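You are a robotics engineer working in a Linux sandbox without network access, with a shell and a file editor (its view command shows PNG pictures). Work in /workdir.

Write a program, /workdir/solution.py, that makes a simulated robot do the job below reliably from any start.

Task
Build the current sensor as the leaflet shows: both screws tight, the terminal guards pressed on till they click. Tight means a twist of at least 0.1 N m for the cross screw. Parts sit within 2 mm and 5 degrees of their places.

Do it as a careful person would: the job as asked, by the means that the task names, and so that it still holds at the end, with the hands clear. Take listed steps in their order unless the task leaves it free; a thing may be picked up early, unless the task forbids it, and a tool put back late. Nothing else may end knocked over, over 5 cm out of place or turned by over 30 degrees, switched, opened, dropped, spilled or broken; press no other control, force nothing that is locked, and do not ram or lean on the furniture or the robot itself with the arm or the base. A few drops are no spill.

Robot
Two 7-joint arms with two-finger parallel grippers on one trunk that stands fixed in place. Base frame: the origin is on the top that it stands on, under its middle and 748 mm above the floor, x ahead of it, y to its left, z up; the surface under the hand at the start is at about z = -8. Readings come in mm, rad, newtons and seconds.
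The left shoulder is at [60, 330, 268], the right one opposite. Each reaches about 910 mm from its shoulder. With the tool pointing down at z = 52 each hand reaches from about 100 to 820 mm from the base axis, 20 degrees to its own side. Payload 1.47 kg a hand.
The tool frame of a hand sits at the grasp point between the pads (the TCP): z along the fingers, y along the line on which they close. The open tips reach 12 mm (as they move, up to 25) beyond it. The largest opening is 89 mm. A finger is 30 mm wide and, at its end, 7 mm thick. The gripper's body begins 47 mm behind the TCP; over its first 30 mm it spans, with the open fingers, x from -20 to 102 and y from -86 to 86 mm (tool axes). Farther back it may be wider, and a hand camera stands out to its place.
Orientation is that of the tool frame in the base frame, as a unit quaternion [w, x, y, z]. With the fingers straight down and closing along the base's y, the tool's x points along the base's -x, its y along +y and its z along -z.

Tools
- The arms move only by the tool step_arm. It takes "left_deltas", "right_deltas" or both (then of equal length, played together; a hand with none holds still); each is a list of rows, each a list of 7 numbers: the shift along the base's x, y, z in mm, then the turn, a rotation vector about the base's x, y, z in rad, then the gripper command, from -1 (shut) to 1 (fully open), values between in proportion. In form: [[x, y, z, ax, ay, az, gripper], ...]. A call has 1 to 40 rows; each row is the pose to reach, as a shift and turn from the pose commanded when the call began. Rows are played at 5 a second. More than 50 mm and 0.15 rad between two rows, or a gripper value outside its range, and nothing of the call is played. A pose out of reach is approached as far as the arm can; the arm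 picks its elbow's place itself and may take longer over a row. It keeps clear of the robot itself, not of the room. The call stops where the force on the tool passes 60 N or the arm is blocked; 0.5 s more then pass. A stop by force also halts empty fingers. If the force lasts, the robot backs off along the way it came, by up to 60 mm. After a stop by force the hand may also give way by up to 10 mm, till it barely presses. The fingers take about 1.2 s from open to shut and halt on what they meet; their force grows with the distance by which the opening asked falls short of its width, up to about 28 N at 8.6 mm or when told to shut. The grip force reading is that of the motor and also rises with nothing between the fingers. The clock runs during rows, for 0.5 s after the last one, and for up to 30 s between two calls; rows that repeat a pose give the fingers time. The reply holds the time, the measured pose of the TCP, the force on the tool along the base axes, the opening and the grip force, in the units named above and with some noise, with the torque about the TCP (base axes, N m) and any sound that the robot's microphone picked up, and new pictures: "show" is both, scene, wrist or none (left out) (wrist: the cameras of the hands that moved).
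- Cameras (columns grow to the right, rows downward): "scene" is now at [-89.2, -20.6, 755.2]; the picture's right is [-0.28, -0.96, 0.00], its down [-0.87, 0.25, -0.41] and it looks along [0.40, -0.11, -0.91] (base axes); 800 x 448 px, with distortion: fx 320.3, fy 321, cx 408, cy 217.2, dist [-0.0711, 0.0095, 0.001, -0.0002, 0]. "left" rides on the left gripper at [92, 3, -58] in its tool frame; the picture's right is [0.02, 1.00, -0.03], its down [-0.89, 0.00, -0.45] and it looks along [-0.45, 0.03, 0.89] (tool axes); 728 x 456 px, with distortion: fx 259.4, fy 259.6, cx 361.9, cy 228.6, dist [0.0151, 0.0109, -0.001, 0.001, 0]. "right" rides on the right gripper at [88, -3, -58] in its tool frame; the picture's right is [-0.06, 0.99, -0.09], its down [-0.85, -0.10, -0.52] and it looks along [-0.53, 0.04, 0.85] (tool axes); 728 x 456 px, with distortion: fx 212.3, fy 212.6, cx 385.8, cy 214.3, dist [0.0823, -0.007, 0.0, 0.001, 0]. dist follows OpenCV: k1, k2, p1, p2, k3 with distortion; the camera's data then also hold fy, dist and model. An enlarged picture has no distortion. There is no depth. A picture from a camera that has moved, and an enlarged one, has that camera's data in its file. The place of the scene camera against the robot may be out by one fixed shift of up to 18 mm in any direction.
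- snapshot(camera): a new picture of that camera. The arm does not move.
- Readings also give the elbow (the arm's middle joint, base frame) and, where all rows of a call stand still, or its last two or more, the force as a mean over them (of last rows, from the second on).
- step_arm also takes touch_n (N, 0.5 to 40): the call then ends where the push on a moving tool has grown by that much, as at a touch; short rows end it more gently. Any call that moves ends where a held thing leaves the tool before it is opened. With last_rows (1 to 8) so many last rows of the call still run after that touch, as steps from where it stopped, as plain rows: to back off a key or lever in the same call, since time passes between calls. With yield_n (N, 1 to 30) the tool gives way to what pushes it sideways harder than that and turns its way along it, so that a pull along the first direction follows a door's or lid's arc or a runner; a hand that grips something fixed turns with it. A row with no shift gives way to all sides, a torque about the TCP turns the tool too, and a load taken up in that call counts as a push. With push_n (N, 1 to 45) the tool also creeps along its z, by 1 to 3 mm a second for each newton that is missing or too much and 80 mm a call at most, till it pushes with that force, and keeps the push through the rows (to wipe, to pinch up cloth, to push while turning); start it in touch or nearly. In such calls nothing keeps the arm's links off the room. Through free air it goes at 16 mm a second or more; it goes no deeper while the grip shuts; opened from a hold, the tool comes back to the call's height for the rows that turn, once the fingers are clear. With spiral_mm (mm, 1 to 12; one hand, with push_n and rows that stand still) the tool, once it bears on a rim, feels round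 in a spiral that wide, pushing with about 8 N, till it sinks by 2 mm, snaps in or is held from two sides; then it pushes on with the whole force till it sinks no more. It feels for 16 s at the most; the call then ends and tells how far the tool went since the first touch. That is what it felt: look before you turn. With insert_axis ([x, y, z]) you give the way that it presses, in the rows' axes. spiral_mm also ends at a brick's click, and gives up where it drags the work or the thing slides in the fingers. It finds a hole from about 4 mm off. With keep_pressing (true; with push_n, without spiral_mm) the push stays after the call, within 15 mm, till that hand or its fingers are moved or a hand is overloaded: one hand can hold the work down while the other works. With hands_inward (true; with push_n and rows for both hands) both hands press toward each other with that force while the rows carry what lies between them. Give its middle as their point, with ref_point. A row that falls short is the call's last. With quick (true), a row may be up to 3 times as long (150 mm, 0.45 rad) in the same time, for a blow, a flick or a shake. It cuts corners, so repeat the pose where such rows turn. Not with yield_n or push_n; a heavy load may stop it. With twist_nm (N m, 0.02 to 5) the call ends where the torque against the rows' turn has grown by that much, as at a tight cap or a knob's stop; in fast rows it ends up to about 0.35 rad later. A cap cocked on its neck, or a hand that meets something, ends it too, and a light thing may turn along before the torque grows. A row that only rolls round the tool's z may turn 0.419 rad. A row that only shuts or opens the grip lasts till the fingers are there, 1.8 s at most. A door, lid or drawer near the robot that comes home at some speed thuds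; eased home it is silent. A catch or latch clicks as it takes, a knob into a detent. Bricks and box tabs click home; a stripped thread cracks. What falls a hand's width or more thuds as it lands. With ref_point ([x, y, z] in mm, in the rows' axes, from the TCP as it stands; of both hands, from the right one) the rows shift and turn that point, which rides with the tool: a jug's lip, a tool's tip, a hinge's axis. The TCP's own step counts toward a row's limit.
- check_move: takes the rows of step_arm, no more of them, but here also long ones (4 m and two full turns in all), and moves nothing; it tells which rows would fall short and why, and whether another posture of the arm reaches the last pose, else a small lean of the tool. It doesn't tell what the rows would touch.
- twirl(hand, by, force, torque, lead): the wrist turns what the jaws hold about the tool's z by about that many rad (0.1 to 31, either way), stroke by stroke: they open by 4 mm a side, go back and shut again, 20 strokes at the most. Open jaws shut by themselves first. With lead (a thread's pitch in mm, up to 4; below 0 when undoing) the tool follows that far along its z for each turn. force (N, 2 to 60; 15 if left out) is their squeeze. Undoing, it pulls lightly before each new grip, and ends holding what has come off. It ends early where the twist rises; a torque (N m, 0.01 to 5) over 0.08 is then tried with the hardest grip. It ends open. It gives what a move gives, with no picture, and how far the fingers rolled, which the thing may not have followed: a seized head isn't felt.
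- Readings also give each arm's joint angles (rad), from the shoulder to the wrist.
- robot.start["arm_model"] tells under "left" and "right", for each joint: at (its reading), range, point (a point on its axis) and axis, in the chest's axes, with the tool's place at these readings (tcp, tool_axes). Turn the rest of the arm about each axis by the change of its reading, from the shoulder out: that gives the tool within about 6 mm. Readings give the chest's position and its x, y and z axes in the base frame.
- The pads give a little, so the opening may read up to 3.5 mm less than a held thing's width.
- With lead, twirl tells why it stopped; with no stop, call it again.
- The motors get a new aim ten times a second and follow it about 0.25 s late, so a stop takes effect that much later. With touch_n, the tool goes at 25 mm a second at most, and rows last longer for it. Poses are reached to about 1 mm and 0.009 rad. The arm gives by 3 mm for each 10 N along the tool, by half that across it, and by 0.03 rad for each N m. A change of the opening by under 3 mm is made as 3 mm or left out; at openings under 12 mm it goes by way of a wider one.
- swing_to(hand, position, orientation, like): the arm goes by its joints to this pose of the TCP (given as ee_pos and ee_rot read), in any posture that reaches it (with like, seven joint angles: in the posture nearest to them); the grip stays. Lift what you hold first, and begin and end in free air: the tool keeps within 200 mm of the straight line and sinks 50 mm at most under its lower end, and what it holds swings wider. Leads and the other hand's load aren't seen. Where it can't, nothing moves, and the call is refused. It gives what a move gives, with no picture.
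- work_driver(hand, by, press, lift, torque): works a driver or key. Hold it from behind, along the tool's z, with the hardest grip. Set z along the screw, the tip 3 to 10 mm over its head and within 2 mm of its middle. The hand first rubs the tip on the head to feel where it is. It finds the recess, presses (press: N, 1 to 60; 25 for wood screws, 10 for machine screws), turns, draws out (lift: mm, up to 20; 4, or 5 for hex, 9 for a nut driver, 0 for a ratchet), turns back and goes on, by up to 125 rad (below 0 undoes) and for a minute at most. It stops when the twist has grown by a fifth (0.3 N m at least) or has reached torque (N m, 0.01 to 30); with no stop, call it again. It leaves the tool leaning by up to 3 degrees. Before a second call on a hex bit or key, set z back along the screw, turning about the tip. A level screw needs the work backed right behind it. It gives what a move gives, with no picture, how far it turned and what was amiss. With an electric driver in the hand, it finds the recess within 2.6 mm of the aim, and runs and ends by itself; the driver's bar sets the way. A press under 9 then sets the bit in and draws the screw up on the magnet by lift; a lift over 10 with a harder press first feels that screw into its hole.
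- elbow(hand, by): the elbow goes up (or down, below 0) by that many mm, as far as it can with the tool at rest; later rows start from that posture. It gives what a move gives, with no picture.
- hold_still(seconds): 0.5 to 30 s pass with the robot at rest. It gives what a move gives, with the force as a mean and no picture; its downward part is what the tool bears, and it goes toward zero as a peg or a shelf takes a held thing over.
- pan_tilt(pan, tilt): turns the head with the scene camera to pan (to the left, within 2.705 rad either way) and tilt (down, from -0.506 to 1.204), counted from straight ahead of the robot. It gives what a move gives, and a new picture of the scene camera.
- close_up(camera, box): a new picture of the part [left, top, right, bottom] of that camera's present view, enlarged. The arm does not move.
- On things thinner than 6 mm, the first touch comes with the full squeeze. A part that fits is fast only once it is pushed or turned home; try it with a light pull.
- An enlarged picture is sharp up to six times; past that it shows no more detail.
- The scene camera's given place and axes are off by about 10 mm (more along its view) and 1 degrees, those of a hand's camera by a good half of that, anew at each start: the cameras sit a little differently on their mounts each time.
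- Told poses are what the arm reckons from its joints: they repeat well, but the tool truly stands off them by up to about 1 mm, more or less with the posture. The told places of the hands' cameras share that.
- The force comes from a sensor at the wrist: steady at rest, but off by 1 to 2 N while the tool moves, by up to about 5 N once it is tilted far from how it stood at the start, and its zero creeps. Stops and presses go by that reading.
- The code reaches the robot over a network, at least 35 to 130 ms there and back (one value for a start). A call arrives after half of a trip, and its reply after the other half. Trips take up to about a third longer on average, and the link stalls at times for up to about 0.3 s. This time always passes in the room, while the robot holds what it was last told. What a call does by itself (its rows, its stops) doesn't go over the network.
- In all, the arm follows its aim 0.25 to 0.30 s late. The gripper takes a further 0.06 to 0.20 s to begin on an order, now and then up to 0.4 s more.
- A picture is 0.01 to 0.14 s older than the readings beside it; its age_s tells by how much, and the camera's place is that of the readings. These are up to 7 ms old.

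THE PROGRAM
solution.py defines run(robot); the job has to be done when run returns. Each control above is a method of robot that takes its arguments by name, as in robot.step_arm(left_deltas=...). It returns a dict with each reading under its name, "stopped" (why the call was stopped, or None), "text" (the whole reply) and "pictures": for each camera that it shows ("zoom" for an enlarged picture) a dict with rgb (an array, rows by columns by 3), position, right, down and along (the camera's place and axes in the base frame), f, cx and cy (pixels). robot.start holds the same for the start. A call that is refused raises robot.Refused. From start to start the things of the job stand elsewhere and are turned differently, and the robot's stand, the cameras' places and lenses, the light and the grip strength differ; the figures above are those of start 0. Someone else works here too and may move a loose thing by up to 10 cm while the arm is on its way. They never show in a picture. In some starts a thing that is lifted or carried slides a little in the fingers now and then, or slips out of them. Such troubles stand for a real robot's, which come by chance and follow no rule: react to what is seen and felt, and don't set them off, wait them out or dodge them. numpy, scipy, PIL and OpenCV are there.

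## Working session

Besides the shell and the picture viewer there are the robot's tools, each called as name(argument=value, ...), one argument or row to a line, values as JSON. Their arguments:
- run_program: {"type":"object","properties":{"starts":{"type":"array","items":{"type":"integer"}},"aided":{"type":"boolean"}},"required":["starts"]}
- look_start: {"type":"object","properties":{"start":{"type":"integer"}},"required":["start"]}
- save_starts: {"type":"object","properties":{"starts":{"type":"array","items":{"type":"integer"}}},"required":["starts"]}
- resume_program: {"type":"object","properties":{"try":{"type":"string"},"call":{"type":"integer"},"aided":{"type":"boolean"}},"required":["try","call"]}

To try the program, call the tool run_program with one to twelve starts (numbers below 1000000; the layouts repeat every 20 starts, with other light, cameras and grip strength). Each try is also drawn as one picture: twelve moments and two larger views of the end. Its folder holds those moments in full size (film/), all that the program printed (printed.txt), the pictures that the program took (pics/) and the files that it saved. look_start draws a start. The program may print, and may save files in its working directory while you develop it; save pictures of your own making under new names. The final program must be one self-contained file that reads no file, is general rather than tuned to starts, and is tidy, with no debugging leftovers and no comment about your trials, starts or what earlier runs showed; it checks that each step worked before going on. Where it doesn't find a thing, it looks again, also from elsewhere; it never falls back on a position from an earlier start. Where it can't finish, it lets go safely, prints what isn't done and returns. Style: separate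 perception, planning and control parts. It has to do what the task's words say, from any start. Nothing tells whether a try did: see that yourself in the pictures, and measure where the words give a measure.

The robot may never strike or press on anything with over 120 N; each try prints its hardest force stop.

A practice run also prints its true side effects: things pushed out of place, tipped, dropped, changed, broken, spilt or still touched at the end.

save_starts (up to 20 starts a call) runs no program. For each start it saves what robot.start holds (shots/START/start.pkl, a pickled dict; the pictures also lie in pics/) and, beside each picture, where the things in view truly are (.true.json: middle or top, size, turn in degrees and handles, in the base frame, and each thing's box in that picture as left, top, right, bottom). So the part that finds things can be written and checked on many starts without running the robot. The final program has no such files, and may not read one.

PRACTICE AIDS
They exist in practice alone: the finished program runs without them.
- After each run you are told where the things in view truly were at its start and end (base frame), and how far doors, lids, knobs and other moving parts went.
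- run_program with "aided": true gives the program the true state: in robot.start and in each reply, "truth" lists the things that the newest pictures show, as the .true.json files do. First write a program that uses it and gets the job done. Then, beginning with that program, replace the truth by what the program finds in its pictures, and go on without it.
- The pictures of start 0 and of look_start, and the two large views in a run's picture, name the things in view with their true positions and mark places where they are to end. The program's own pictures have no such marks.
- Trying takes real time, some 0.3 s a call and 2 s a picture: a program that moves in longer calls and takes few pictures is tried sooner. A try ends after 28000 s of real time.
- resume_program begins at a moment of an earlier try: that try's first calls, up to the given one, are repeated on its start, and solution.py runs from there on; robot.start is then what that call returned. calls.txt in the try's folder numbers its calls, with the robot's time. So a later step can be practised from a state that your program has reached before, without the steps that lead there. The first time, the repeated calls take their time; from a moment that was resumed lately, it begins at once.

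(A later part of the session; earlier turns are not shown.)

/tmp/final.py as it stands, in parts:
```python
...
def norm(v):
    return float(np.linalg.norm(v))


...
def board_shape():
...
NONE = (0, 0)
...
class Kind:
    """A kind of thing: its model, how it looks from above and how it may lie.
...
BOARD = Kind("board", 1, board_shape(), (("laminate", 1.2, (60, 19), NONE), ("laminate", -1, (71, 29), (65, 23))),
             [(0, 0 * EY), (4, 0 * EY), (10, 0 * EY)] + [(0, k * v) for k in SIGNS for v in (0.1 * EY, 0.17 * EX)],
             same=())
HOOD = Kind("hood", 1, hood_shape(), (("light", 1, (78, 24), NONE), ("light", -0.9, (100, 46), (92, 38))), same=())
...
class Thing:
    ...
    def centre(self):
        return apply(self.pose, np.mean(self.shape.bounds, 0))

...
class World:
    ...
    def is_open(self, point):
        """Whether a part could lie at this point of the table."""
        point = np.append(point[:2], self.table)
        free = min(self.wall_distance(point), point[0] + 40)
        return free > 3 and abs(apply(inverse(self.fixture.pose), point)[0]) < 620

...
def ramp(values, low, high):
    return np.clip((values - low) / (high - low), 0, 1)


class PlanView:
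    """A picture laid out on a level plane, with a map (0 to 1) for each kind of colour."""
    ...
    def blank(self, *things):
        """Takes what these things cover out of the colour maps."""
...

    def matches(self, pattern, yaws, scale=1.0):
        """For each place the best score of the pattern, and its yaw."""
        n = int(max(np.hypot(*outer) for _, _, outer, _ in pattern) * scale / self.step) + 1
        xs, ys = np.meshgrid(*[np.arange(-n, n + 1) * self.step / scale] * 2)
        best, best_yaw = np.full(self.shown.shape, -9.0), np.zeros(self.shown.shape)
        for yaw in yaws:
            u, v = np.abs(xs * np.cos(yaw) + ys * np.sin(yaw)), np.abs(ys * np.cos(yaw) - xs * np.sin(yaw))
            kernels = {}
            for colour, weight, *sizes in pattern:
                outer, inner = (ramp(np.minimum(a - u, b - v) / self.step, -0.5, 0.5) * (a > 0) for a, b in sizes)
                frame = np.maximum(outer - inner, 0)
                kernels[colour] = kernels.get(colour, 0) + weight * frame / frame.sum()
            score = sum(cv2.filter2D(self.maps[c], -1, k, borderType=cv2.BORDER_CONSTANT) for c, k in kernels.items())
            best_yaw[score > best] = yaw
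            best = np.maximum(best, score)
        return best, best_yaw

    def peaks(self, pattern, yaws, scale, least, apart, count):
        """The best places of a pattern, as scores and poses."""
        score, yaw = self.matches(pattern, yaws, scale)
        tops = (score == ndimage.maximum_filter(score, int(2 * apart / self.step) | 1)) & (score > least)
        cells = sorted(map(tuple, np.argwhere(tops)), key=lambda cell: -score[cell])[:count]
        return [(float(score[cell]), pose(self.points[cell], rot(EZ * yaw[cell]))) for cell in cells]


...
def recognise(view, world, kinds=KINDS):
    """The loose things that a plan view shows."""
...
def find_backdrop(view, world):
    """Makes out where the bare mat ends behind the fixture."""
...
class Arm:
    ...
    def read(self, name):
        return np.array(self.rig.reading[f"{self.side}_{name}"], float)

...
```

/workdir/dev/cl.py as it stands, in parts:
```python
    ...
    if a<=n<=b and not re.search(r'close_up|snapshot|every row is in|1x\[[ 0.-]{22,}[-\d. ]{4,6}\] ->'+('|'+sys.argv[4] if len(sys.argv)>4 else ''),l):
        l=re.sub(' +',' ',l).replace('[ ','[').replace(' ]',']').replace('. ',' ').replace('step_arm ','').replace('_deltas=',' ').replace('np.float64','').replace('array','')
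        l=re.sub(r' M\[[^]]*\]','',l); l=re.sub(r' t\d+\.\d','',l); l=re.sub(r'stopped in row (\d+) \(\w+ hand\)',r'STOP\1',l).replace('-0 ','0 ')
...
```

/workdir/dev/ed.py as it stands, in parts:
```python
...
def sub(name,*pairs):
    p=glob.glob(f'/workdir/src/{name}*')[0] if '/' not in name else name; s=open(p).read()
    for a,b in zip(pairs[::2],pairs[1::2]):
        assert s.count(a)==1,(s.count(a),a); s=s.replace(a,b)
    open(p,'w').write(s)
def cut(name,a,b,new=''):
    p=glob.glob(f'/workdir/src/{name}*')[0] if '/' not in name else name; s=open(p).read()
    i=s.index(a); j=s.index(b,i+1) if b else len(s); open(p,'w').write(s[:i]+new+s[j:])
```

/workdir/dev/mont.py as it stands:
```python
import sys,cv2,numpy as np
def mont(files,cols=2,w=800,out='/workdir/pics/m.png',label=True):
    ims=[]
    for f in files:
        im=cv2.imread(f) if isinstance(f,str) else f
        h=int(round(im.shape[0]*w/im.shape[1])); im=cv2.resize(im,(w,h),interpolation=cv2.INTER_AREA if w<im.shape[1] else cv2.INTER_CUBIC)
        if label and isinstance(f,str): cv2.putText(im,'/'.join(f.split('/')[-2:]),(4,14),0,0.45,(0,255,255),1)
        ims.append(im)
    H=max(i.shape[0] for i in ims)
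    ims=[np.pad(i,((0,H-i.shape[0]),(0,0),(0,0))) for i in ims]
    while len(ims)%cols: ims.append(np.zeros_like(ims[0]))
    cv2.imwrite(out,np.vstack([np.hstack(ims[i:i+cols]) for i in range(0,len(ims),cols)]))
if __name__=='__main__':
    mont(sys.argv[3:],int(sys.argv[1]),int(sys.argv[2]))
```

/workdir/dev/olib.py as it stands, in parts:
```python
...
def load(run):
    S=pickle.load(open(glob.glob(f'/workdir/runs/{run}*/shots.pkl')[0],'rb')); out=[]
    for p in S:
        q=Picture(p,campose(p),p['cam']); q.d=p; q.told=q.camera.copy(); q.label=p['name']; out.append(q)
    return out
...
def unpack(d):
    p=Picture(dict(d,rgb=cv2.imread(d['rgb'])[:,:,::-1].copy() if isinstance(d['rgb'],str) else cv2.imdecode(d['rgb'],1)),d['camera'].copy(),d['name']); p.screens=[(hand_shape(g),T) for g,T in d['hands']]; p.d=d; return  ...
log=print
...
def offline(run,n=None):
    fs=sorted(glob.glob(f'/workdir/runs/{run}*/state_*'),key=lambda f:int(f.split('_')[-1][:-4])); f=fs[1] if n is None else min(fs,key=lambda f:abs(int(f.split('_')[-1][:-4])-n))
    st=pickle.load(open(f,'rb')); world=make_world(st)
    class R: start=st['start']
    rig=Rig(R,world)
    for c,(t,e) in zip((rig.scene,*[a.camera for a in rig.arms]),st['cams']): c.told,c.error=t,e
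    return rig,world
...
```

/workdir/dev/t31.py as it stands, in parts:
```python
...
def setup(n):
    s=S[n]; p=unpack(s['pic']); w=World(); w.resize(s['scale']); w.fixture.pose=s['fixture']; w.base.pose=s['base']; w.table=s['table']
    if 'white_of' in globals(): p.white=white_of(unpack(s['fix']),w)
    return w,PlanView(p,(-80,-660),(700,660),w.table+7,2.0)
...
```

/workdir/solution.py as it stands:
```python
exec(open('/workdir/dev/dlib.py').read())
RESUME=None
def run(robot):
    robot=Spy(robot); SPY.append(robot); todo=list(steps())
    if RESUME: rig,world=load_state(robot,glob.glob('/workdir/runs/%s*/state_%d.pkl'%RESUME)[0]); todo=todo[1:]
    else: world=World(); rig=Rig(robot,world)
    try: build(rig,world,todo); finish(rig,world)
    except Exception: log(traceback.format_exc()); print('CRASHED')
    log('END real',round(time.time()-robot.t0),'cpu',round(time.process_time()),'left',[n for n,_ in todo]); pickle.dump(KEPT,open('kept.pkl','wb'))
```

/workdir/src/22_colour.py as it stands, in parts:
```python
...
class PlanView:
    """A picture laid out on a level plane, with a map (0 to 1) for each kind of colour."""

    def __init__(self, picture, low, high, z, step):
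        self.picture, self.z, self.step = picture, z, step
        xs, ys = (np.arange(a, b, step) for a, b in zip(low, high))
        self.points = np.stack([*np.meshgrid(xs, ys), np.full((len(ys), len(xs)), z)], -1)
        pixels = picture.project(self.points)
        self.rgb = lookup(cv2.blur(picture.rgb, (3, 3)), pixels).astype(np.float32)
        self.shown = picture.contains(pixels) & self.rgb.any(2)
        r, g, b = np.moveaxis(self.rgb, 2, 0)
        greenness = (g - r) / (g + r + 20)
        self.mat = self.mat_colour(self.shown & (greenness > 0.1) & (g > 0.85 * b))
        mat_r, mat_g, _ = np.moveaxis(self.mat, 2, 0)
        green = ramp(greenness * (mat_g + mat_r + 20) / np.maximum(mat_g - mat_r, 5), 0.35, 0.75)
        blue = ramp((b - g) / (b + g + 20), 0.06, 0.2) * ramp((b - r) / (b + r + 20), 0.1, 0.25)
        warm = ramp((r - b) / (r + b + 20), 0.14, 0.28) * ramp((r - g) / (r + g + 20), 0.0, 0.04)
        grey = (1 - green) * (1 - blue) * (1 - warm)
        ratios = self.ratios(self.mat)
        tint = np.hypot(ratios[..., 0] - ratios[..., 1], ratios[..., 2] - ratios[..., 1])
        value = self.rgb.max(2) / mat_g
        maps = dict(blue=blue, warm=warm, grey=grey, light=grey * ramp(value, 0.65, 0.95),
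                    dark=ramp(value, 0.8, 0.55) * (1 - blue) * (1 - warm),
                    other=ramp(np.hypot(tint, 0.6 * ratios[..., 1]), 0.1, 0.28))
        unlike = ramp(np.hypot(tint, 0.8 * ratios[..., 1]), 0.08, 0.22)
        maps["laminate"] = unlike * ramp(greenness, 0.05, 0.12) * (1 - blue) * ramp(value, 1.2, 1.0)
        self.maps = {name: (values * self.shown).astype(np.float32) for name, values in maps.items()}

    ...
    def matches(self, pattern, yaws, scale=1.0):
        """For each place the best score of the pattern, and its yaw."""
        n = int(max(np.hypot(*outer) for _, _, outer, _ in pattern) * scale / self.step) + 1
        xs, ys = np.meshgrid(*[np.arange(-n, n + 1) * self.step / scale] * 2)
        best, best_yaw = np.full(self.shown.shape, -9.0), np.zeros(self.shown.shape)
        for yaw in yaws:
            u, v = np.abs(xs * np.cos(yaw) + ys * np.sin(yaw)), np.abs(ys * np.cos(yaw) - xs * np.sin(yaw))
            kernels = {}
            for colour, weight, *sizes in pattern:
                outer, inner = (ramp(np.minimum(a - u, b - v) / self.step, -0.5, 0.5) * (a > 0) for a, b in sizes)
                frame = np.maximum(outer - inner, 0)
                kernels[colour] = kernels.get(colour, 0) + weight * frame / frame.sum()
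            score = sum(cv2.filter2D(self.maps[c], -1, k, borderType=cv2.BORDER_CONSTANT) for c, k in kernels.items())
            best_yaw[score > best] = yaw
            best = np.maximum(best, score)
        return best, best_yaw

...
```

```bash
cd /workdir && grep -n -A22 '^survey' runs/050_start214/log.txt | grep -v '  #' | head -60 | cut -c1-150; grep -n '^look board\|^search' runs/050_start214/log.txt | head -24; cat dev/sv.py; cat src/17_kinds.py
```

```text
90:survey 
91-   bar rack 0.78 [401. 187.   5.] 0 
92-   board rack 0.54 [ 335. -276.    4.] 0 
93-   screw holder 0.89 [225. -56.   5.] 0 
94-   screwdriver 0.66 [476. -35.  13.] 90 
95-   hood 0.89 [ 458. -256.   10.] 0 
96-   terminal guard 0.83 [ 237. -260.    5.] 0 
97-   terminal guard 0.80 [ 138. -124.    5.] 0 
98-   bar 0.88 [337. 254.   1.] 0 
99-   bar 0.88 [333. 138.   8.] 10 
100-   bar 0.88 [465. 205.   8.] 10 
101-   sensing block 0.89 [276.  94.   6.] 0 
102-   sensing block 0.84 [235. 201.   6.] 0 
103-   sensing block 0.79 [155.  72.   6.] 0 
104-   core 0.80 [125. 178.  10.] 0 
105-   core 0.79 [196.  64.  10.] 0 
106-   core 0.79 [432. 346.  10.] 0 
107-   screw 0.66 [ 372. -390.    3.] 76 
108-   screw 0.56 [ 250. -119.    3.] 76
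109-plans [('right', 1.9, [125.0, 178.0, 10.0]), ('left', 2.3, [196.0, 64.0, 10.0]), ('left', 1.7, [432.0, 346.0, 10.0])] cpu 37
--
404:survey 
405-   bar rack 0.82 [401. 186.   5.] 0 
406-   board rack 0.53 [ 335. -276.    4.] 0 
407-   screw holder 0.89 [225. -56.   5.] 0 
408-   screwdriver 0.73 [475. -31.  13.] 90 
409-   hood 0.89 [ 458. -256.   10.] 0 
410-   board 0.34 [540. 538.  13.] 12 
411-   terminal guard 0.83 [ 237. -260.    5.] 0 
412-   terminal guard 0.80 [ 138. -124.    5.] 0 
413-   bar 0.95 [447.  70.   1.] 0 
414-   bar 0.89 [337. 254.   1.] 0 
415-   sensing block 0.88 [276.  94.   6.] 0 
416-   sensing block 0.84 [235. 201.   6.] 0 
417-   sensing block 0.78 [155.  72.   6.] 0 
418-   screw 0.65 [ 371. -390.    3.] 76 
419-   screw 0.56 [ 252. -120.    3.] 76
420-plans [('left', 2.2, [447.0, 70.0, 1.0]), ('left', 3.8, [337.0, 254.0, 1.0])] cpu 136
426-neighbour bar rack 0.88 [-0.93 -0.79  0.01]
--
756:survey 
757-   bar rack 0.82 [401. 186.   5.] 0 
758-   board rack 0.54 [ 335. -276.    4.] 0 
759-   screw holder 0.89 [225. -56.   5.] 0 
760-   screwdriver 0.70 [475. -31.  13.] 90 
761-   hood 0.89 [ 458. -256.   10.] 0 
762-   terminal guard 0.82 [ 237. -260.    5.] 0 
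763-   terminal guard 0.82 [ 138. -124.    5.] 0 
764-   screw 0.66 [ 372. -390.    3.] 76 
765-   screw 0.55 [ 252. -120.    3.] 76
--
989:survey 
990-   bar rack 0.82 [401. 186.   5.] 0 
991-   board rack 0.53 [ 335. -276.    4.] 0 
992-   screw holder 0.89 [225. -56.   5.] 0 
993-   screwdriver 0.65 [475. -34.  13.] 90 
994-   hood 0.88 [ 458. -256.   10.] 0 
995-   terminal guard 0.83 [ 237. -260.    5.] 0 
996-   terminal guard 0.81 [ 138. -124.    5.] 0 
997-   screw 0.66 [ 372. -390.    3.] 76 
734:look board 0.23 [546.04 520.05  19.92] [  7.51 -18.1   15.97] 30 views 3
780:search [150.   480.    -1.25] []
796:search [ 150.   -480.     -1.25] []
811:search [120.   120.    -1.25] []
826:search [ 120.   -120.     -1.25] []
838:search [450.   450.    -1.25] []
850:search [ 450.   -450.     -1.25] []
862:search [420.   130.    -1.25] []
874:search [ 420.   -130.     -1.25] []
891:look board 0.34 [334.75 -62.1   20.53] [ 23.31 -12.38   3.91] 1 views 3
907:look board 0.41 [379.12 -73.57  14.35] [ -2.15 -28.74  -2.1 ] 4 views 3
921:look board 0.44 [300.94 -26.24  10.6 ] [ -5.62 -46.36  -5.66] 1 views 3
935:look board 0.46 [375.73 -32.79  16.33] [ -0.66 -57.78  -0.29] 6 views 3
955:look board 0.33 [342.61 -74.88  61.25] [26.29 44.66 44.95] 21 views 3
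968:look board 0.35 [379.22 -57.65  34.72] [-6.92 57.02 18.37] 11 views 3
1012:search [150.   480.    -1.25] []
1027:search [ 150.   -480.     -1.25] []
1039:search [120.   120.    -1.25] []
1054:search [ 120.   -120.     -1.25] []
1066:search [450.   450.    -1.25] []
1078:search [ 450.   -450.     -1.25] []
1090:search [420.   130.    -1.25] []
1102:search [ 420.   -130.     -1.25] []
1120:look board 0.52 [314.32 -81.    11.63] [  3.33 -30.81  -4.64] 0 views 3
# sv.py RUN[:index] x y half ... : plan view crops of survey pictures
exec(open('/workdir/dev/olib.py').read())
ims=[]; A=sys.argv[1:]
for a,x,y,h in zip(A[::4],A[1::4],A[2::4],A[3::4]):
    run,_,i=a.partition(':'); D=[d for d in pickle.load(open(glob.glob(f'/workdir/runs/{run}*/kept.pkl')[0],'rb')) if d['label']=='survey']
    p=unpack(D[int(i or 0)]); h=int(h); ims.append(ortho(p,pose((float(x),float(y),0),rot(-QUARTER*EZ)),h,h,max(200//h,1),0))
mont(ims,min(len(ims),3),400)
NONE = (0, 0)
HALF_TURN = turn(np.pi * EZ)


class Kind:
    """A kind of thing: its model, how it looks from above and how it may lie.

    A pattern lists frames round one middle: colour, weight, outer half sizes and inner half sizes.
    A rest is a height and a turn; odd rests are those of a thing that has tumbled.
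    """

    def __init__(self, name, count, shape, pattern, rests=((0, (0, 0, 0)),), odd_rests=(), same=(HALF_TURN,), sized=True):
        self.name, self.count, self.shape, self.pattern, self.sized = name, count, shape, pattern, sized
        self.rests, self.odd_rests = rests, odd_rests
        self.colour = pattern[0][0]
        self.symmetries = [np.eye(4), *same]
        self.rest = turn(rests[0][1])
        self.small = np.ptp(shape.bounds, axis=0).max() < 40
        self.round = len(shape.rounds) > 0 and not shape.rounds[:, :2].any()


def rack_kind(name, half_span, half_length, height):
    rails = (half_span + 4, half_length), (half_span - 4, 99)
    pattern = (("light", 1.2, *rails), ("light", -0.6, (half_span - 8, half_length), (99, 8)),
               ("light", -0.6, (half_span + 18, half_length + 14), (half_span + 10, half_length + 6)))
    return Kind(name, 1, rack_shape(half_span, half_length, height), pattern, sized=False)


SCREW_LEAN = 1.32
ON_OTHER_FACES = [(0, k * QUARTER * EX) for k in (1, 2)] + [(0, QUARTER * EY)]
CORE = Kind("core", 3, core_shape(),
            (("other", 1, (11, 8), NONE), ("other", -0.7, (31, 28), (23, 20)), ("blue", -1, (11, 8), NONE),
             ("warm", -1, (11, 8), NONE), ("light", -0.35, (11, 8), NONE)), odd_rests=ON_OTHER_FACES)
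BAR = Kind("bar", 3, bar_shape(), (("warm", 1, (47, 5), NONE), ("warm", -0.6, (60, 15), (53, 10))),
           [(0, 0 * EY), (12, 0 * EY), (0, 0.13 * EY), (0, -0.13 * EY), (0, 0.21 * EY), (0, -0.21 * EY)],
           [(0, k * angle * EX) for k in SIGNS for angle in (0.6, 0.95)] + [(0, QUARTER * EX)],
           (HALF_TURN, turn(np.pi * EX), turn(np.pi * EY)))
BLOCK = Kind("sensing block", 3, block_shape(), (("blue", 1.1, (11, 9), NONE), ("blue", -1, (27, 25), (20, 18))),
             odd_rests=ON_OTHER_FACES)
BOARD = Kind("board", 1, board_shape(), (("laminate", 1.2, (60, 19), NONE), ("laminate", -1, (71, 29), (65, 23))),
             [(0, 0 * EY), (4, 0 * EY), (10, 0 * EY)] + [(0, k * v) for k in SIGNS for v in (0.1 * EY, 0.17 * EX)],
             same=())
HOOD = Kind("hood", 1, hood_shape(), (("light", 1, (78, 24), NONE), ("light", -0.9, (100, 46), (92, 38))), same=())
SCREW = Kind("screw", 2, screw_shape(),
             (("other", 1.1, (4, 4), NONE), ("other", -0.8, (16, 16), (11, 11)), ("blue", -1, (4, 4), NONE),
              ("warm", -1, (4, 4), NONE)), [(0, SCREW_LEAN * EY)], [(0, np.pi * EY)], same=())
GUARD = Kind("terminal guard", 2, guard_shape(), (("warm", 1, (52, 6), NONE), ("warm", -0.6, (66, 19), (59, 13))),
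             odd_rests=[(0, k * 0.11 * EY) for k in SIGNS] + [(10, 0 * EY)] + ON_OTHER_FACES[:2])
DRIVER = Kind("screwdriver", 1, driver_shape().scaled(0.99),
              (("dark", 0.35, (28, 11), NONE), ("warm", 0.8, (50, 8), (34, 99)), ("warm", -1, (25, 11), NONE)),
              [(0, QUARTER * EY)], same=())
HOLDER = Kind("screw holder", 1, holder_shape(), (("light", 1, (32, 12), NONE), ("light", -1.5, (47, 27), (40, 20))),
              sized=False)
KINDS = (rack_kind("bar rack", 28.1, 62.2, 12.0), rack_kind("board rack", 45.1, 20.0, 10.0), HOLDER, DRIVER,
         HOOD, BOARD, GUARD, BAR, BLOCK, CORE, SCREW)
FIXTURE_PATTERN = (("dark", 0.3, (78, 46), NONE), ("blue", -0.4, (78, 46), NONE), ("light", 0.25, (96, 62), (88, 54)),
                   ("dark", -0.2, (96, 62), (88, 54)), ("blue", 0.45, (111, 60), (98, 60)),
                   ("blue", -0.3, (125, 80), (114, 72)))
```

```bash
cd /workdir && python3 dev/sv.py 050_start214:0 328 -287 140
```

```text
(no output)
```

View /workdir/pics/m.png

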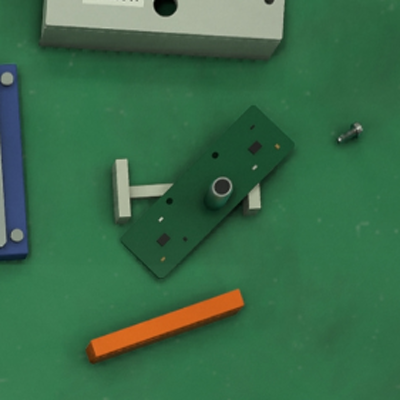

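```bash
cd /workdir && cat dev/olib.py; cat dev/t27.py; cat dev/t25.py; cat dev/mkset.py
```

```text
import pickle,os,sys,glob,time
sys.path.insert(0,'/workdir/dev')
for f in sorted(glob.glob('/workdir/src/[0-9]*.py')): exec(compile(open(f).read(),f,'exec'))
from mont import mont
np.set_printoptions(precision=2,suppress=True,linewidth=200)
def campose(p): 
    U,_,V=np.linalg.svd(np.stack([p['right'],p['down'],p['along']],1)); return pose(p['position'],U@V)
def load(run):
    S=pickle.load(open(glob.glob(f'/workdir/runs/{run}*/shots.pkl')[0],'rb')); out=[]
    for p in S:
        q=Picture(p,campose(p),p['cam']); q.d=p; q.told=q.camera.copy(); q.label=p['name']; out.append(q)
    return out
def ortho(p,T,hx,hy,res=4,grid=10,gamma=1):
    xs=np.arange(-hx*res,hx*res+1)/res; ys=-np.arange(-hy*res,hy*res+1)/res
    G=np.stack([*np.meshgrid(xs,ys),np.zeros((len(ys),len(xs)))],-1)
    im=p.colours(apply(T,G))[:,:,::-1]; im=(255*(im/255.)**gamma).astype(np.uint8).copy()
    if grid:
        o=im.copy()
        for v in range(-int(hx//grid)*grid,int(hx)+1,grid):
            u=int((v+hx)*res); cv2.line(o,(u,0),(u,im.shape[0]),(0,255,255),1)
        for v in range(-int(hy//grid)*grid,int(hy)+1,grid):
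            u=int((hy-v)*res); cv2.line(o,(0,u),(im.shape[1],u),(0,255,255),1)
        im=cv2.addWeighted(im,0.75,o,0.25,0)
        for v in range(-int(hx//grid)*grid,int(hx)+1,grid): cv2.putText(im,str(v),(int((v+hx)*res)-8,10),0,0.33,(0,0,255),1)
        for v in range(-int(hy//grid)*grid,int(hy)+1,grid): cv2.putText(im,str(v),(0,int((hy-v)*res)+3),0,0.33,(0,0,255),1)
    return im
def draw(p,items,up=2,gamma=1,screens=()):
    im=cv2.resize((255*(p.rgb[:,:,::-1]/255.)**gamma).astype(np.uint8),None,fx=up,fy=up,interpolation=cv2.INTER_CUBIC)
    for k,(sh,T) in enumerate(items):
        P,_=visible_edges(p,sh,T,screens)
        for u in p.project(apply(T,P)): cv2.circle(im,tuple(np.round(((u+0.5)*up-0.5)*16).astype(int)),20,[(0,0,255),(0,255,255),(255,0,255),(255,255,0)][k%4],-1,cv2.LINE_AA,4)
    return im
def unpack(d):
    p=Picture(dict(d,rgb=cv2.imread(d['rgb'])[:,:,::-1].copy() if isinstance(d['rgb'],str) else cv2.imdecode(d['rgb'],1)),d['camera'].copy(),d['name']); p.screens=[(hand_shape(g),T) for g,T in d['hands']]; p.d=d; return p
log=print
def make_world(st):
    world=World(); world.__dict__.update(st.get('more',{})); world.table=st['table']; world.resize(st['scale'])
    if 'backdrop' in st: world.backdrop.__dict__.update(st['backdrop'])
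    for i,(k,d) in enumerate(st['things']):
        if i>1: kind=next(x for x in KINDS if x.name==k); world.things.append(Thing(kind,world.shape(kind),None))
        world.things[i].__dict__.update(d)
    return world
def offline(run,n=None):
    fs=sorted(glob.glob(f'/workdir/runs/{run}*/state_*'),key=lambda f:int(f.split('_')[-1][:-4])); f=fs[1] if n is None else min(fs,key=lambda f:abs(int(f.split('_')[-1][:-4])-n))
    st=pickle.load(open(f,'rb')); world=make_world(st)
    class R: start=st['start']
    rig=Rig(R,world)
    for c,(t,e) in zip((rig.scene,*[a.camera for a in rig.arms]),st['cams']): c.told,c.error=t,e
    return rig,world
def rebackdrop(run,world):
    D=pickle.load(open(glob.glob(f'/workdir/runs/{run}*/kept.pkl')[0],'rb'))
    world.backdrop=find_backdrop(PlanView(unpack(next(d for d in D if d['label']=='survey')),(-80,-660),(700,660),world.table+7,2.0),world)
# t27.py RUN[:survey index] kind x y : why a thing is not recognised
exec(open('/workdir/dev/olib.py').read())
run,_,i=sys.argv[1].partition(':'); D=[d for d in pickle.load(open(glob.glob(f'/workdir/runs/{run}*/kept.pkl')[0],'rb')) if d['label']=='survey']; d=D[int(i or 0)]
rig,world=offline(run,d['n']); kind=next(k for k in KINDS if k.name.endswith(sys.argv[2])); xy=np.array([*map(float,sys.argv[3:5]),0])
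p=unpack(d); p.balls=np.zeros((0,4)); view=PlanView(p,(-80,-660),(700,660),world.table+7,2.0); world.backdrop=find_backdrop(view,world)
view.blank(world.fixture, world.base, *world.fitted())
for s,spot in view.peaks(kind.pattern,np.arange(0,np.pi,np.pi/(2 if kind.small else 36)),world.scale,0.1,10,60):
    if norm(spot[:2,3]-xy[:2])<40 or s>0.35: t=examine(p,kind,world,spot,[],int(os.environ.get("R",8))); print(round(s,2),spot[:2,3],world.is_open(spot[:3,3]),in_sight(p,spot[:3,3]),round(t.trust,2),t.centre)
c=((xy[:2]-view.points[0,0,:2])/2).astype(int); print({k:round(float(v[c[1]-3:c[1]+4,c[0]-3:c[0]+4].mean()),2) for k,v in view.maps.items()},view.rgb[c[1],c[0]],view.mat[c[1],c[0]])
# board scores in all surveys
exec(open('/workdir/dev/olib.py').read())
for run in sorted(glob.glob('/workdir/runs/028*')+glob.glob('/workdir/runs/030*')+glob.glob('/workdir/runs/027*')):
    name=run.split('/')[-1]
    try: rig,world=offline(name,0); D=pickle.load(open(f'{run}/kept.pkl','rb')); p=unpack(next(d for d in D if d['label']=='survey'))
    except Exception as e: print(name,'-'); continue
    view=PlanView(p,(-80,-660),(700,660),world.table+7,2.0); world.backdrop=find_backdrop(view,world); view.blank(world.fixture, world.base); out=[]
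    for sc,spot in [q for q in view.peaks(BOARD.pattern,np.arange(0,np.pi,np.pi/36),world.scale,0.15,10,40) if world.is_open(q[1][:3,3])][:3]:
        t=examine([p],BOARD,world,spot,[world.fixture,world.base]); out.append(f'{sc:.2f}/{t.trust:.2f}@{t.centre[:2].round()}')
    print(name,*out,flush=True)
# collects first surveys of all runs -> /workdir/dev/surveys.pkl
exec(open('/workdir/dev/olib.py').read())
import json
NAMES={'core':'steel core','bar':'copper bar','sensing block':'sensing block','board':'long circuit board','hood':'sensor hood','screw':'cross screw','terminal guard':'terminal guard','screwdriver':'cross screwdriver'}
INV={v:k for k,v in NAMES.items()}; S={}
for run in sorted(glob.glob('/workdir/runs/0*')):
    if int(run.split('/')[-1][:3])<28 or not os.path.exists(run+'/kept.pkl'): continue
    n=int(run.split('start')[1]); sts=sorted(glob.glob(run+'/state_*'),key=lambda f:int(f.split('_')[-1][:-4]))
    if n in S or not sts or int(sts[0].split('_')[-1][:-4])>110: continue
    try: D=pickle.load(open(run+'/kept.pkl','rb')); st=pickle.load(open(sts[0],'rb'))
    except Exception as e: print(run,e); continue
    sv=[d for d in D if d['label']=='survey']
    if not sv: continue
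    truth=[]
    def add(k,c):
        if all(k!=a or norm(np.subtract(c,b)[:2])>(12 if k in('screw','core','sensing block') else 25) for a,b in truth): truth.append((k,np.array(c,float)))
    for f in glob.glob(f'/workdir/shots/{n%20}/pics/*.true.json'):
        for t in json.load(open(f))['things']:
            if t['name'] in INV: add(INV[t['name']],t['centre'])
    fix=[d for d in D if d['label']=='fix']
    S[n]=dict(pic=sv[0],fix=fix[0] if fix else None,scale=st['scale'],table=st['table'],fixture=st['things'][0][1]['pose'],base=st['things'][1][1]['pose'],truth=truth,run=run)
pickle.dump(S,open('/workdir/dev/surveys.pkl','wb')); print(len(S),sorted(S))
for n,s in sorted(S.items()):
    p=unpack(s['pic']); ring=np.array([(x,k*58,6) for x in range(-80,81,10) for k in (1,-1)]+[(k*92,y,6) for y in range(-50,51,10) for k in (1,-1)],float); ring[:,2]=fixture_shape().bounds[1,2]
    grey=np.median(p.colours(apply(s['fixture'],ring)),0); v=PlanView(p,(-80,-660),(700,660),s['table']+7,2.0)
    inner=(v.points[...,0]>150)&(v.points[...,0]<450)&(abs(v.points[...,1])<400)
    print(n,grey,np.median(v.rgb[inner],0),round(float(np.mean(v.maps['other'][inner]>0.3)),2),end=' | ')
```

```bash
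cd /workdir && python3 dev/t27.py 050_start214:0 board 328 -287; R=20 python3 dev/t27.py 050_start214:0 board 328 -287; cat > /tmp/m.py <<'E'
exec(open('/workdir/dev/olib.py').read())
run='050_start214'; D=pickle.load(open(f'/workdir/runs/{run}/kept.pkl','rb')); d=[d for d in D if d['label']=='survey'][0]
rig,world=offline(run,d['n']); p=unpack(d); v=PlanView(p,(-80,-660),(700,660),world.table+7,2.0)
sl=(slice(90,290),slice(104,304))
ims=[v.rgb[sl][:,:,::-1].astype(np.uint8),v.mat[sl][:,:,::-1].astype(np.uint8)]+[np.dstack([v.maps[k][sl]*255]*3).astype(np.uint8) for k in ('laminate','other')]
print(v.rgb[200,190],v.mat[200,190],v.rgb[130,190],v.mat[130,190])
mont(ims,4,250)
E
python3 /tmp/m.py
```

```text
0.67 [636. 266.] False True 0.32 [618.54 263.43  14.66]
0.54 [ 42. -54.] True False 0.13 [ 33.86 -57.79  12.6 ]
0.51 [ 440. -230.] True True 0.37 [ 452.59 -238.53    7.65]
0.5 [-16. -52.] True False 0.27 [-24.34 -50.05  12.51]
0.48 [  2. -48.] False False 0.21 [  4.36 -52.25  12.07]
0.46 [ 424. -270.] True True 0.29 [ 423.43 -275.45   12.96]
0.46 [552. 322.] True True 0.39 [561.11 324.09  14.25]
0.46 [ 438. -284.] True True 0.3 [ 424.34 -269.79   11.8 ]
0.46 [ 440. -248.] True True 0.31 [ 426.17 -235.6    13.41]
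0.44 [-26. 268.] False True 0.13 [-18.01 276.66   7.65]
0.4 [532. 510.] False True 0.47 [540.46 517.58  12.29]
0.4 [530. 538.] True True 0.37 [533.87 536.41  11.24]
0.4 [ 328. -304.] True True 0.32 [ 320.05 -300.2    14.79]
0.37 [   0. -108.] True True 0.1 [ -0.8  -97.83  11.62]
0.35 [460.   4.] True True 0.25 [453.59  -5.6   14.89]
0.32 [ 328. -280.] True True 0.24 [ 331.42 -287.95   15.15]
{'blue': 0.0, 'warm': 0.0, 'grey': 0.08, 'light': 0.07, 'dark': 0.41, 'other': 0.62, 'laminate': 0.83} [17. 48. 29.] [36.06 84.73 54.03]
0.67 [636. 266.] False True 0.32 [607.74 259.76  11.68]
0.54 [ 42. -54.] True False 0.19 [ 34.95 -36.09  12.14]
0.51 [ 440. -230.] True True 0.41 [ 460.87 -240.42   14.04]
0.5 [-16. -52.] True False 0.29 [-32.05 -51.86   7.65]
0.48 [  2. -48.] False False 0.24 [ 25.02 -50.04  12.32]
0.46 [ 424. -270.] True True 0.29 [ 443.68 -254.18   11.88]
0.46 [552. 322.] True True 0.53 [565.78 325.29  16.66]
0.46 [ 438. -284.] True True 0.35 [ 457.41 -278.31   15.54]
0.46 [ 440. -248.] True True 0.41 [ 460.84 -240.45   14.09]
0.44 [-26. 268.] False True 0.15 [ -6.94 278.76   7.65]
0.4 [532. 510.] False True 0.46 [540.74 518.38  11.95]
0.4 [530. 538.] True True 0.44 [548.21 516.78  11.83]
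0.4 [ 328. -304.] True True 0.78 [ 327.99 -287.65   16.36]
0.37 [   0. -108.] True True 0.12 [  3.07 -99.34  18.57]
0.35 [460.   4.] True True 0.32 [475.14  -5.64  14.82]
0.32 [ 328. -280.] True True 0.27 [ 331.67 -295.18   14.46]
{'blue': 0.0, 'warm': 0.0, 'grey': 0.08, 'light': 0.07, 'dark': 0.41, 'other': 0.62, 'laminate': 0.83} [17. 48. 29.] [36.06 84.73 54.03]
[38. 44. 38.] [39.85 91.11 58.52] [ 50. 116.  75.] [ 49.07 114.3   73.29]
```

View /workdir/pics/m.png

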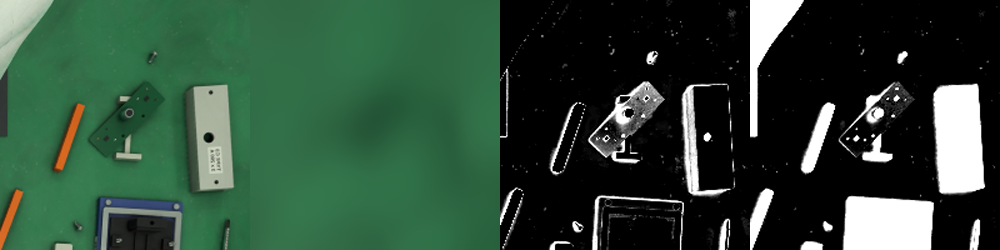

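```bash
cd /workdir && grep -n -A16 "^def board_shape" src/16_models.py; cat dev/ed.py; python3 dev/mkset.py | head -1 | cut -c1-100
```

```text
79:def board_shape():
80-    s = Shape(2.0)
81-    s.prism(rectangle(62.45, 20.79, chamfer=1.9), 0, 1.9, "t")
82-    for k in SIGNS:
83-        s.circle(k * PIN[0], PIN[1], 1.9, 2.24)
84-        s.prism(rectangle(3.88, 2.88, k * 42.45, -1.89), 1.9, 2.88, "t")
85-    s.cylinder(0, CONNECTOR_Y, 1.9, 17.8, CONNECTOR_RADIUS, edges="s")
86-    for radius in (4.75, 6.15):
87-        s.circle(0, CONNECTOR_Y, 19.1, radius)
88-    return s
89-
90-
91-def hood_shape():
92-    s = Shape(2.5)
93-    x, y = 80.83, 26.5
94-    s.prism(rectangle(x, y), HOOD_HEIGHT - HOOD_WALL, HOOD_HEIGHT, "t")
95-    s.circle(0, CONNECTOR_Y, HOOD_HEIGHT, 8.34)
import glob
def sub(name,*pairs):
    p=glob.glob(f'/workdir/src/{name}*')[0] if '/' not in name else name; s=open(p).read()
    for a,b in zip(pairs[::2],pairs[1::2]):
        assert s.count(a)==1,(s.count(a),a); s=s.replace(a,b)
    open(p,'w').write(s)
def cut(name,a,b,new=''):
    p=glob.glob(f'/workdir/src/{name}*')[0] if '/' not in name else name; s=open(p).read()
    i=s.index(a); j=s.index(b,i+1) if b else len(s); open(p,'w').write(s[:i]+new+s[j:])
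/workdir/runs/029_start124 Ran out of input
```

```bash
cd /workdir && cat > /tmp/e.py <<'E'
from ed import *
sub('22_','''        self.maps = {name:''','''        shade = np.log(g + 12)
        slope = (cv2.Sobel(shade, -1, 1, 0) + 1j * cv2.Sobel(shade, -1, 0, 1)) / 4
        maps["rim"], self.slope_angles = ramp(np.abs(slope), 0.03, 0.12), np.angle(slope)
        self.maps = {name:''',
'''            score = sum(cv2.filter2D(self.maps[c],''','''            maps = dict(self.maps, rim=self.maps["rim"] * np.cos(4 * (self.slope_angles - float(yaw))))
            score = sum(cv2.filter2D(maps[c],''',
'''with a map (0 to 1) for each kind of colour."""''','''with a map (0 to 1) for each kind of colour and one for rims."""''')
E
cd dev; PYTHONPATH=. python3 /tmp/e.py; cd ..; cat > dev/t32.py <<'E'
# board pattern comparison on all surveys
import os; os.environ['OMP_NUM_THREADS']=os.environ['OPENBLAS_NUM_THREADS']='1'
exec(open('/workdir/dev/t31.py').read().split("def one")[0])
L=lambda a,b:(("laminate", a, (60, 19), NONE), ("laminate", -b, (71, 29), (65, 23)))
R=lambda c,w:(("rim",c,(62.5+w,21+w),(62.5-w,21-w)),)
PS=[L(1.2,1),R(1.3,1.5),L(.6,.5)+R(.8,1.5),L(.6,.5)+R(.9,2),L(.5,.4)+R(1,2)+(("light",-.5,(60,19),NONE),)]
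def one(n):
    w,v=setup(n); w.backdrop=find_backdrop(v,w); v.blank(w.fixture,w.base); c=[c for k,c in S[n]['truth'] if k=='board'][0]; out=[]
    for P in PS:
        pk=[(s,norm(T[:2,3]-c[:2])) for s,T in v.peaks(P,np.arange(0,np.pi,np.pi/36),w.scale,0.1,10,60) if w.is_open(T[:3,3])]
        i=next((i for i,(s,d) in enumerate(pk) if d<11),None)
        out.append((99,0,99) if i is None else (i,pk[i][0],pk[i][1])); out[-1]+=(max(s for s,d in pk if d>40),)
    return n,out
if __name__=='__main__':
    with multiprocessing.Pool(2) as P: Rs=P.map(one,sorted(S),1)
    print(len(Rs))
    for j in range(len(PS)):
        print(j,'rank',[(n,o[j][0]) for n,o in Rs if o[j][0]],'low',sorted((round(o[j][1],2),n) for n,o in Rs)[:8],'med',np.median([o[j][1] for n,o in Rs]).round(2),'false',np.percentile([o[j][3] for n,o in Rs],[50,100]))
E
time python3 dev/t32.py
```

```text
65
0 rank [(153, 99), (173, 99), (193, 99), (214, 12)] low [(0, 153), (0, 173), (0, 193), (0.32, 214), (0.56, 103), (0.67, 133), (0.77, 213), (0.78, 134)] med 1.06 false [0.58 0.75]
1 rank [(100, 8), (120, 99), (123, 99), (133, 14), (134, 5), (135, 6), (138, 3), (140, 11), (143, 99), (153, 17), (164, 1), (173, 14), (193, 6), (200, 8), (213, 4), (214, 99), (218, 5)] low [(0, 120), (0, 123), (0, 143), (0, 214), (0.57, 153), (0.58, 133), (0.59, 140), (0.59, 173)] med 0.96 false [0.75 0.86]
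2 rank [(214, 14)] low [(0.45, 214), (0.56, 103), (0.66, 133), (0.68, 153), (0.69, 143), (0.7, 193), (0.71, 123), (0.71, 173)] med 1.13 false [0.58 0.78]
3 rank [(214, 17)] low [(0.46, 214), (0.59, 103), (0.69, 133), (0.7, 153), (0.71, 143), (0.73, 123), (0.73, 193), (0.74, 173)] med 1.17 false [0.62 0.82]
4 rank [(193, 1), (214, 99)] low [(0, 214), (0.59, 103), (0.64, 133), (0.66, 193), (0.67, 143), (0.68, 153), (0.69, 123), (0.7, 120)] med 1.14 false [0.63 0.79]
real	2m12.649s
user	4m18.372s
sys	0m1.016s
```

```bash
cd /workdir && cat > /tmp/m.py <<'E'
exec(open('/workdir/dev/t31.py').read().split("def one")[0])
ims=[]
for n in (214,103,120):
    w,v=setup(n); c=[c for k,c in S[n]['truth'] if k=='board'][0]; i,j=((c[:2]-v.points[0,0,:2])/2).astype(int); sl=(slice(j-50,j+50),slice(i-50,i+50))
    sh=np.log(v.rgb[...,1]+12); g=np.hypot(cv2.Sobel(sh,-1,1,0),cv2.Sobel(sh,-1,0,1))/4
    ims+=[v.rgb[sl][:,:,::-1].astype(np.uint8)]+[np.dstack([m[sl]*255]*3).astype(np.uint8) for m in (v.maps['laminate'],v.maps['rim'],ramp(g,0,0.5))]
mont(ims,4,220)
E
python3 /tmp/m.py
```

```text
(no output)
```

View /workdir/pics/m.png

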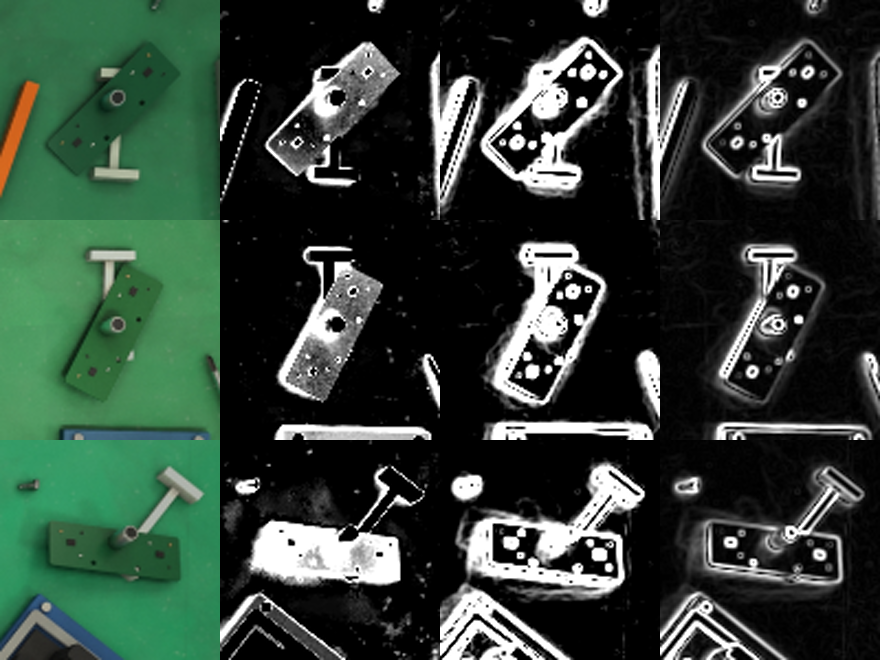

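```bash
cd /workdir && cat > /tmp/m.py <<'E'
exec(open('/workdir/dev/t32.py').read().split("def one(n)")[0])
ims=[]
for n in (214,103,120):
    w,v=setup(n); c=[c for k,c in S[n]['truth'] if k=='board'][0]; i,j=((c[:2]-v.points[0,0,:2])/2).astype(int); sl=(slice(j-50,j+50),slice(i-50,i+50)); print(w.scale,c)
    for P in PS[:2]:
        print(np.array([v.matches(P,[y],w.scale)[0][j-6:j+7,i-6:i+7].max() for y in np.arange(0,np.pi,np.pi/36)]))
    print(v.maps['laminate'][j-24:j+25:6,i-24:i+25:6])
E
python3 /tmp/m.py
```

```text
1.0001262081960247 [ 328. -287.   16.]
[0.22 0.2  0.21 0.21 0.21 0.21 0.2  0.2  0.2  0.19 0.18 0.19 0.22 0.24 0.25 0.28 0.29 0.3  0.32 0.3  0.31 0.32 0.32 0.3  0.3  0.32 0.32 0.37 0.38 0.36 0.31 0.28 0.27 0.26 0.26 0.24]
[-0.01  0.05  0.09  0.1   0.1   0.12  0.09  0.1   0.1   0.14  0.13  0.12  0.08  0.04  0.04  0.04  0.07  0.1   0.08  0.1   0.11  0.06  0.08  0.13  0.24  0.27  0.34  0.51  0.45  0.34  0.2   0.09  0.01
 -0.03 -0.03 -0.03]
[[0.   0.   0.   0.04 0.   0.71 0.63 0.67 0.59]
 [0.   0.   0.   1.   0.   0.44 0.47 0.05 0.45]
 [0.   0.02 0.   1.   0.46 0.3  0.42 0.45 0.55]
 [0.03 0.   0.18 1.   0.   0.   0.15 0.47 0.  ]
 [0.03 0.   0.14 1.   1.   0.33 0.36 0.   0.  ]
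 [0.   0.04 0.16 0.2  0.51 0.32 0.07 0.   0.03]
 [0.15 0.09 0.09 0.06 0.35 0.   0.02 0.   0.02]
 [0.36 0.25 0.33 0.29 0.   0.   0.06 0.   0.  ]
 [0.   0.48 0.37 0.   0.   0.   0.   0.   0.  ]]
0.9893503273883821 [329. -91.  10.]
[0.19 0.19 0.2  0.2  0.21 0.21 0.21 0.22 0.22 0.21 0.21 0.21 0.24 0.25 0.24 0.26 0.27 0.31 0.34 0.36 0.39 0.44 0.47 0.5  0.56 0.54 0.5  0.46 0.42 0.39 0.35 0.3  0.27 0.24 0.21 0.2 ]
[ 0.    0.05  0.09  0.12  0.15  0.17  0.2   0.19  0.17  0.12  0.09  0.02 -0.02  0.   -0.03 -0.02 -0.01  0.03  0.09  0.16  0.23  0.33  0.49  0.62  0.58  0.44  0.29  0.18  0.08  0.01 -0.05 -0.07 -0.06
 -0.06 -0.09 -0.05]
[[0.   0.   0.   0.   0.   0.47 0.55 0.65 0.  ]
 [0.   0.   0.   0.   0.3  0.42 1.   0.49 0.  ]
 [0.   0.02 0.   1.   0.59 0.49 0.4  0.52 0.  ]
 [0.   0.   0.   0.85 1.   0.24 1.   0.   0.  ]
 [0.   0.   1.   1.   1.   0.4  0.5  0.   0.  ]
 [0.   0.   0.46 0.47 0.65 0.47 0.   0.   0.  ]
 [0.   1.   0.42 0.14 0.45 0.47 0.   0.01 0.  ]
 [0.25 0.46 0.47 0.56 0.37 0.   0.   0.01 0.  ]
 [0.16 0.47 0.56 0.21 0.25 0.   0.   0.   0.  ]]
1.0172985798802892 [ 419. -259.   12.]
[0.84 0.9  0.88 0.77 0.68 0.62 0.56 0.49 0.42 0.37 0.33 0.3  0.28 0.29 0.29 0.28 0.27 0.27 0.26 0.26 0.26 0.27 0.26 0.25 0.24 0.26 0.29 0.31 0.31 0.33 0.38 0.45 0.5  0.56 0.63 0.73]
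[ 0.44  0.57  0.53  0.36  0.2   0.13  0.04 -0.03 -0.05 -0.06 -0.06 -0.05 -0.03 -0.01  0.01  0.07  0.08  0.09  0.11  0.14  0.15  0.18  0.18  0.19  0.2   0.22  0.15  0.13  0.03 -0.   -0.02 -0.01  0.02
  0.08  0.16  0.25]
[[0.08 0.15 0.02 0.2  0.1  0.   0.   0.   0.  ]
 [0.08 0.08 0.02 0.28 0.1  0.   0.   1.   0.  ]
 [1.   1.   0.06 0.   0.17 0.11 0.   0.   0.  ]
 [1.   1.   1.   1.   1.   0.   1.   1.   1.  ]
 [1.   1.   1.   0.71 1.   1.   0.64 0.89 1.  ]
 [1.   1.   0.81 0.72 1.   0.95 0.88 0.78 1.  ]
 [0.47 0.55 0.81 0.62 1.   1.   0.11 1.   1.  ]
 [0.   0.   0.   0.   0.   0.   0.   0.   0.  ]
 [0.   0.04 0.04 0.04 0.04 0.06 0.19 0.03 0.01]]
```

```bash
cd /workdir && cat > /tmp/e.py <<'E'
from ed import *
sub('22_','''            maps = dict(self.maps, rim=self.maps["rim"] * np.cos(4 * (self.slope_angles - float(yaw))))
''','''            square_rims = self.maps["rim"] * np.cos(4 * (self.slope_angles - float(yaw)))
            maps = dict(self.maps, rim=cv2.dilate(cv2.blur(square_rims, (2, 2)), None), raw=square_rims, rim2=cv2.dilate(square_rims, None), rim3=cv2.dilate(cv2.blur(square_rims, (3, 3)), None))
''')
E
cd dev; PYTHONPATH=. python3 /tmp/e.py; cd ..; python3 - <<'E'
s=open('/workdir/dev/t32.py').read().split('\n')
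s=[l if not l.startswith(('R=','PS=')) else 'R=lambda m,c,w=1.5:((m,c,(62.5+w,21+w),(62.5-w,21-w)),); G=lambda c:tuple((m,-c,(60,19),NONE) for m in ("grey","blue","warm"))' if l[0]=='R' else 'PS=[R("rim2",1)+G(.5),R("rim3",1.2)+G(.5),L(.6,.5)+R("rim2",.7)+G(.3),L(.6,.5)+R("rim3",.8)+G(.3),L(.5,.4)+R("rim2",.9)+G(.6),L(.5,.4)+R("raw",1.1,3)+G(.4)]' for l in s]
open('/workdir/dev/t32.py','w').write('\n'.join(s))
E
time python3 dev/t32.py
```

```text
65
0 rank [(101, 3), (133, 1), (148, 1), (153, 2), (193, 1), (213, 1)] low [(0.66, 193), (0.74, 101), (0.74, 133), (0.76, 143), (0.76, 148), (0.77, 136), (0.77, 213), (0.78, 120)] med 0.9 false [0.76 0.86]
1 rank [(100, 2), (101, 3), (120, 2), (122, 1), (133, 2), (134, 1), (138, 3), (139, 2), (140, 2), (143, 3), (148, 3), (153, 3), (173, 1), (193, 15), (200, 1), (213, 1), (214, 5), (219, 2)] low [(0.54, 193), (0.58, 143), (0.63, 133), (0.64, 153), (0.65, 214), (0.66, 173), (0.69, 120), (0.69, 123)] med 0.88 false [0.76 0.84]
2 rank [] low [(0.7, 214), (0.81, 103), (0.81, 193), (0.86, 133), (0.88, 153), (0.91, 173), (0.93, 143), (0.93, 213)] med 1.15 false [0.65 0.89]
3 rank [(214, 1)] low [(0.57, 214), (0.71, 103), (0.71, 193), (0.75, 153), (0.76, 133), (0.8, 143), (0.8, 173), (0.86, 134)] med 1.13 false [0.61 0.84]
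4 rank [(193, 1)] low [(0.79, 193), (0.84, 214), (0.89, 133), (0.93, 153), (0.94, 103), (0.97, 173), (0.97, 213), (1.01, 134)] med 1.21 false [0.74 0.98]
5 rank [(133, 2), (153, 1), (193, 3), (214, 11)] low [(0.47, 214), (0.53, 193), (0.56, 133), (0.58, 103), (0.6, 153), (0.63, 173), (0.65, 143), (0.67, 213)] med 1.05 false [0.61 0.78]
real	6m30.697s
user	12m43.637s
sys	0m1.136s
```

```bash
cd /workdir && cat > /tmp/e.py <<'E'
from ed import *
cut('22_','            square_rims =','            best_yaw[score','''            score = sum(cv2.filter2D(self.map_for(colour, yaw), -1, kernel, borderType=cv2.BORDER_CONSTANT)
                        for colour, kernel in kernels.items())
''')
sub('22_','''    def matches(self''','''    def map_for(self, colour, yaw):
        """The map of a colour. Rims count, a little widened, where they run along or across the yaw."""
        if colour == "rim":
            return cv2.dilate(self.maps[colour] * np.cos(4 * (self.slope_angles - float(yaw))), None)
        return self.maps[colour]

    def matches(self''')
sub('17_','''BOARD = Kind("board", 1, board_shape(), (("laminate", 1.2, (60, 19), NONE), ("laminate", -1, (71, 29), (65, 23))),
''','''BOARD = Kind("board", 1, board_shape(),
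             (("laminate", 0.6, (60, 19), NONE), ("laminate", -0.5, (71, 29), (65, 23)),
              ("rim", 0.7, (64, 22.5), (61, 19.5)), *[(c, -0.3, (60, 19), NONE) for c in ("grey", "blue", "warm")]),
''')
E
cd dev; PYTHONPATH=. python3 /tmp/e.py; cd ..; python3 dev/build.py; cat > dev/t33.py <<'E'
# board recognition on all surveys, also with the board painted out
exec(open('/workdir/dev/t31.py').read().split("def one")[0])
def one(n):
    w,v=setup(n); w.backdrop=find_backdrop(v,w); c=[c for k,c in S[n]['truth'] if k=='board'][0]; t0=time.time()
    return n,[(round(t.trust,2),round(norm(t.centre[:2]-c[:2]))) for t in recognise(v,w,[HOOD,BOARD]) if t.kind is BOARD],time.time()-t0
if __name__=='__main__':
    with multiprocessing.Pool(2) as P: Rs=P.map(one,sorted(S),1)
    print([(n,o) for n,o,_ in Rs if len(o)!=1 or o[0][0]<0.7 or o[0][1]>12],max(t for *_,t in Rs))
E
time python3 dev/t33.py | sed 's/np.float64//g'
```

```text
undefined [] unused [] []
3214 lines; long: 23
[(132, [(0.73, 3), (0.39, 551)]), (133, [(0.69, 1), (0.35, 457)]), (142, [(0.69, 5), (0.38, 876), (0.38, 546)]), (153, [(0.72, 1), (0.35, 625), (0.35, 472)]), (170, [(0.72, 3), (0.41, 619)]), (173, [(0.71, 2), (0.34, 471)]), (193, [(0.73, 2), (0.35, 458)]), (210, [(0.7, 9), (0.41, 620)]), (213, [(0.74, 1), (0.38, 458), (0.37, 710), (0.34, 636)])] 4.9776771068573
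real	1m37.000s
user	3m9.795s
sys	0m0.543s
```

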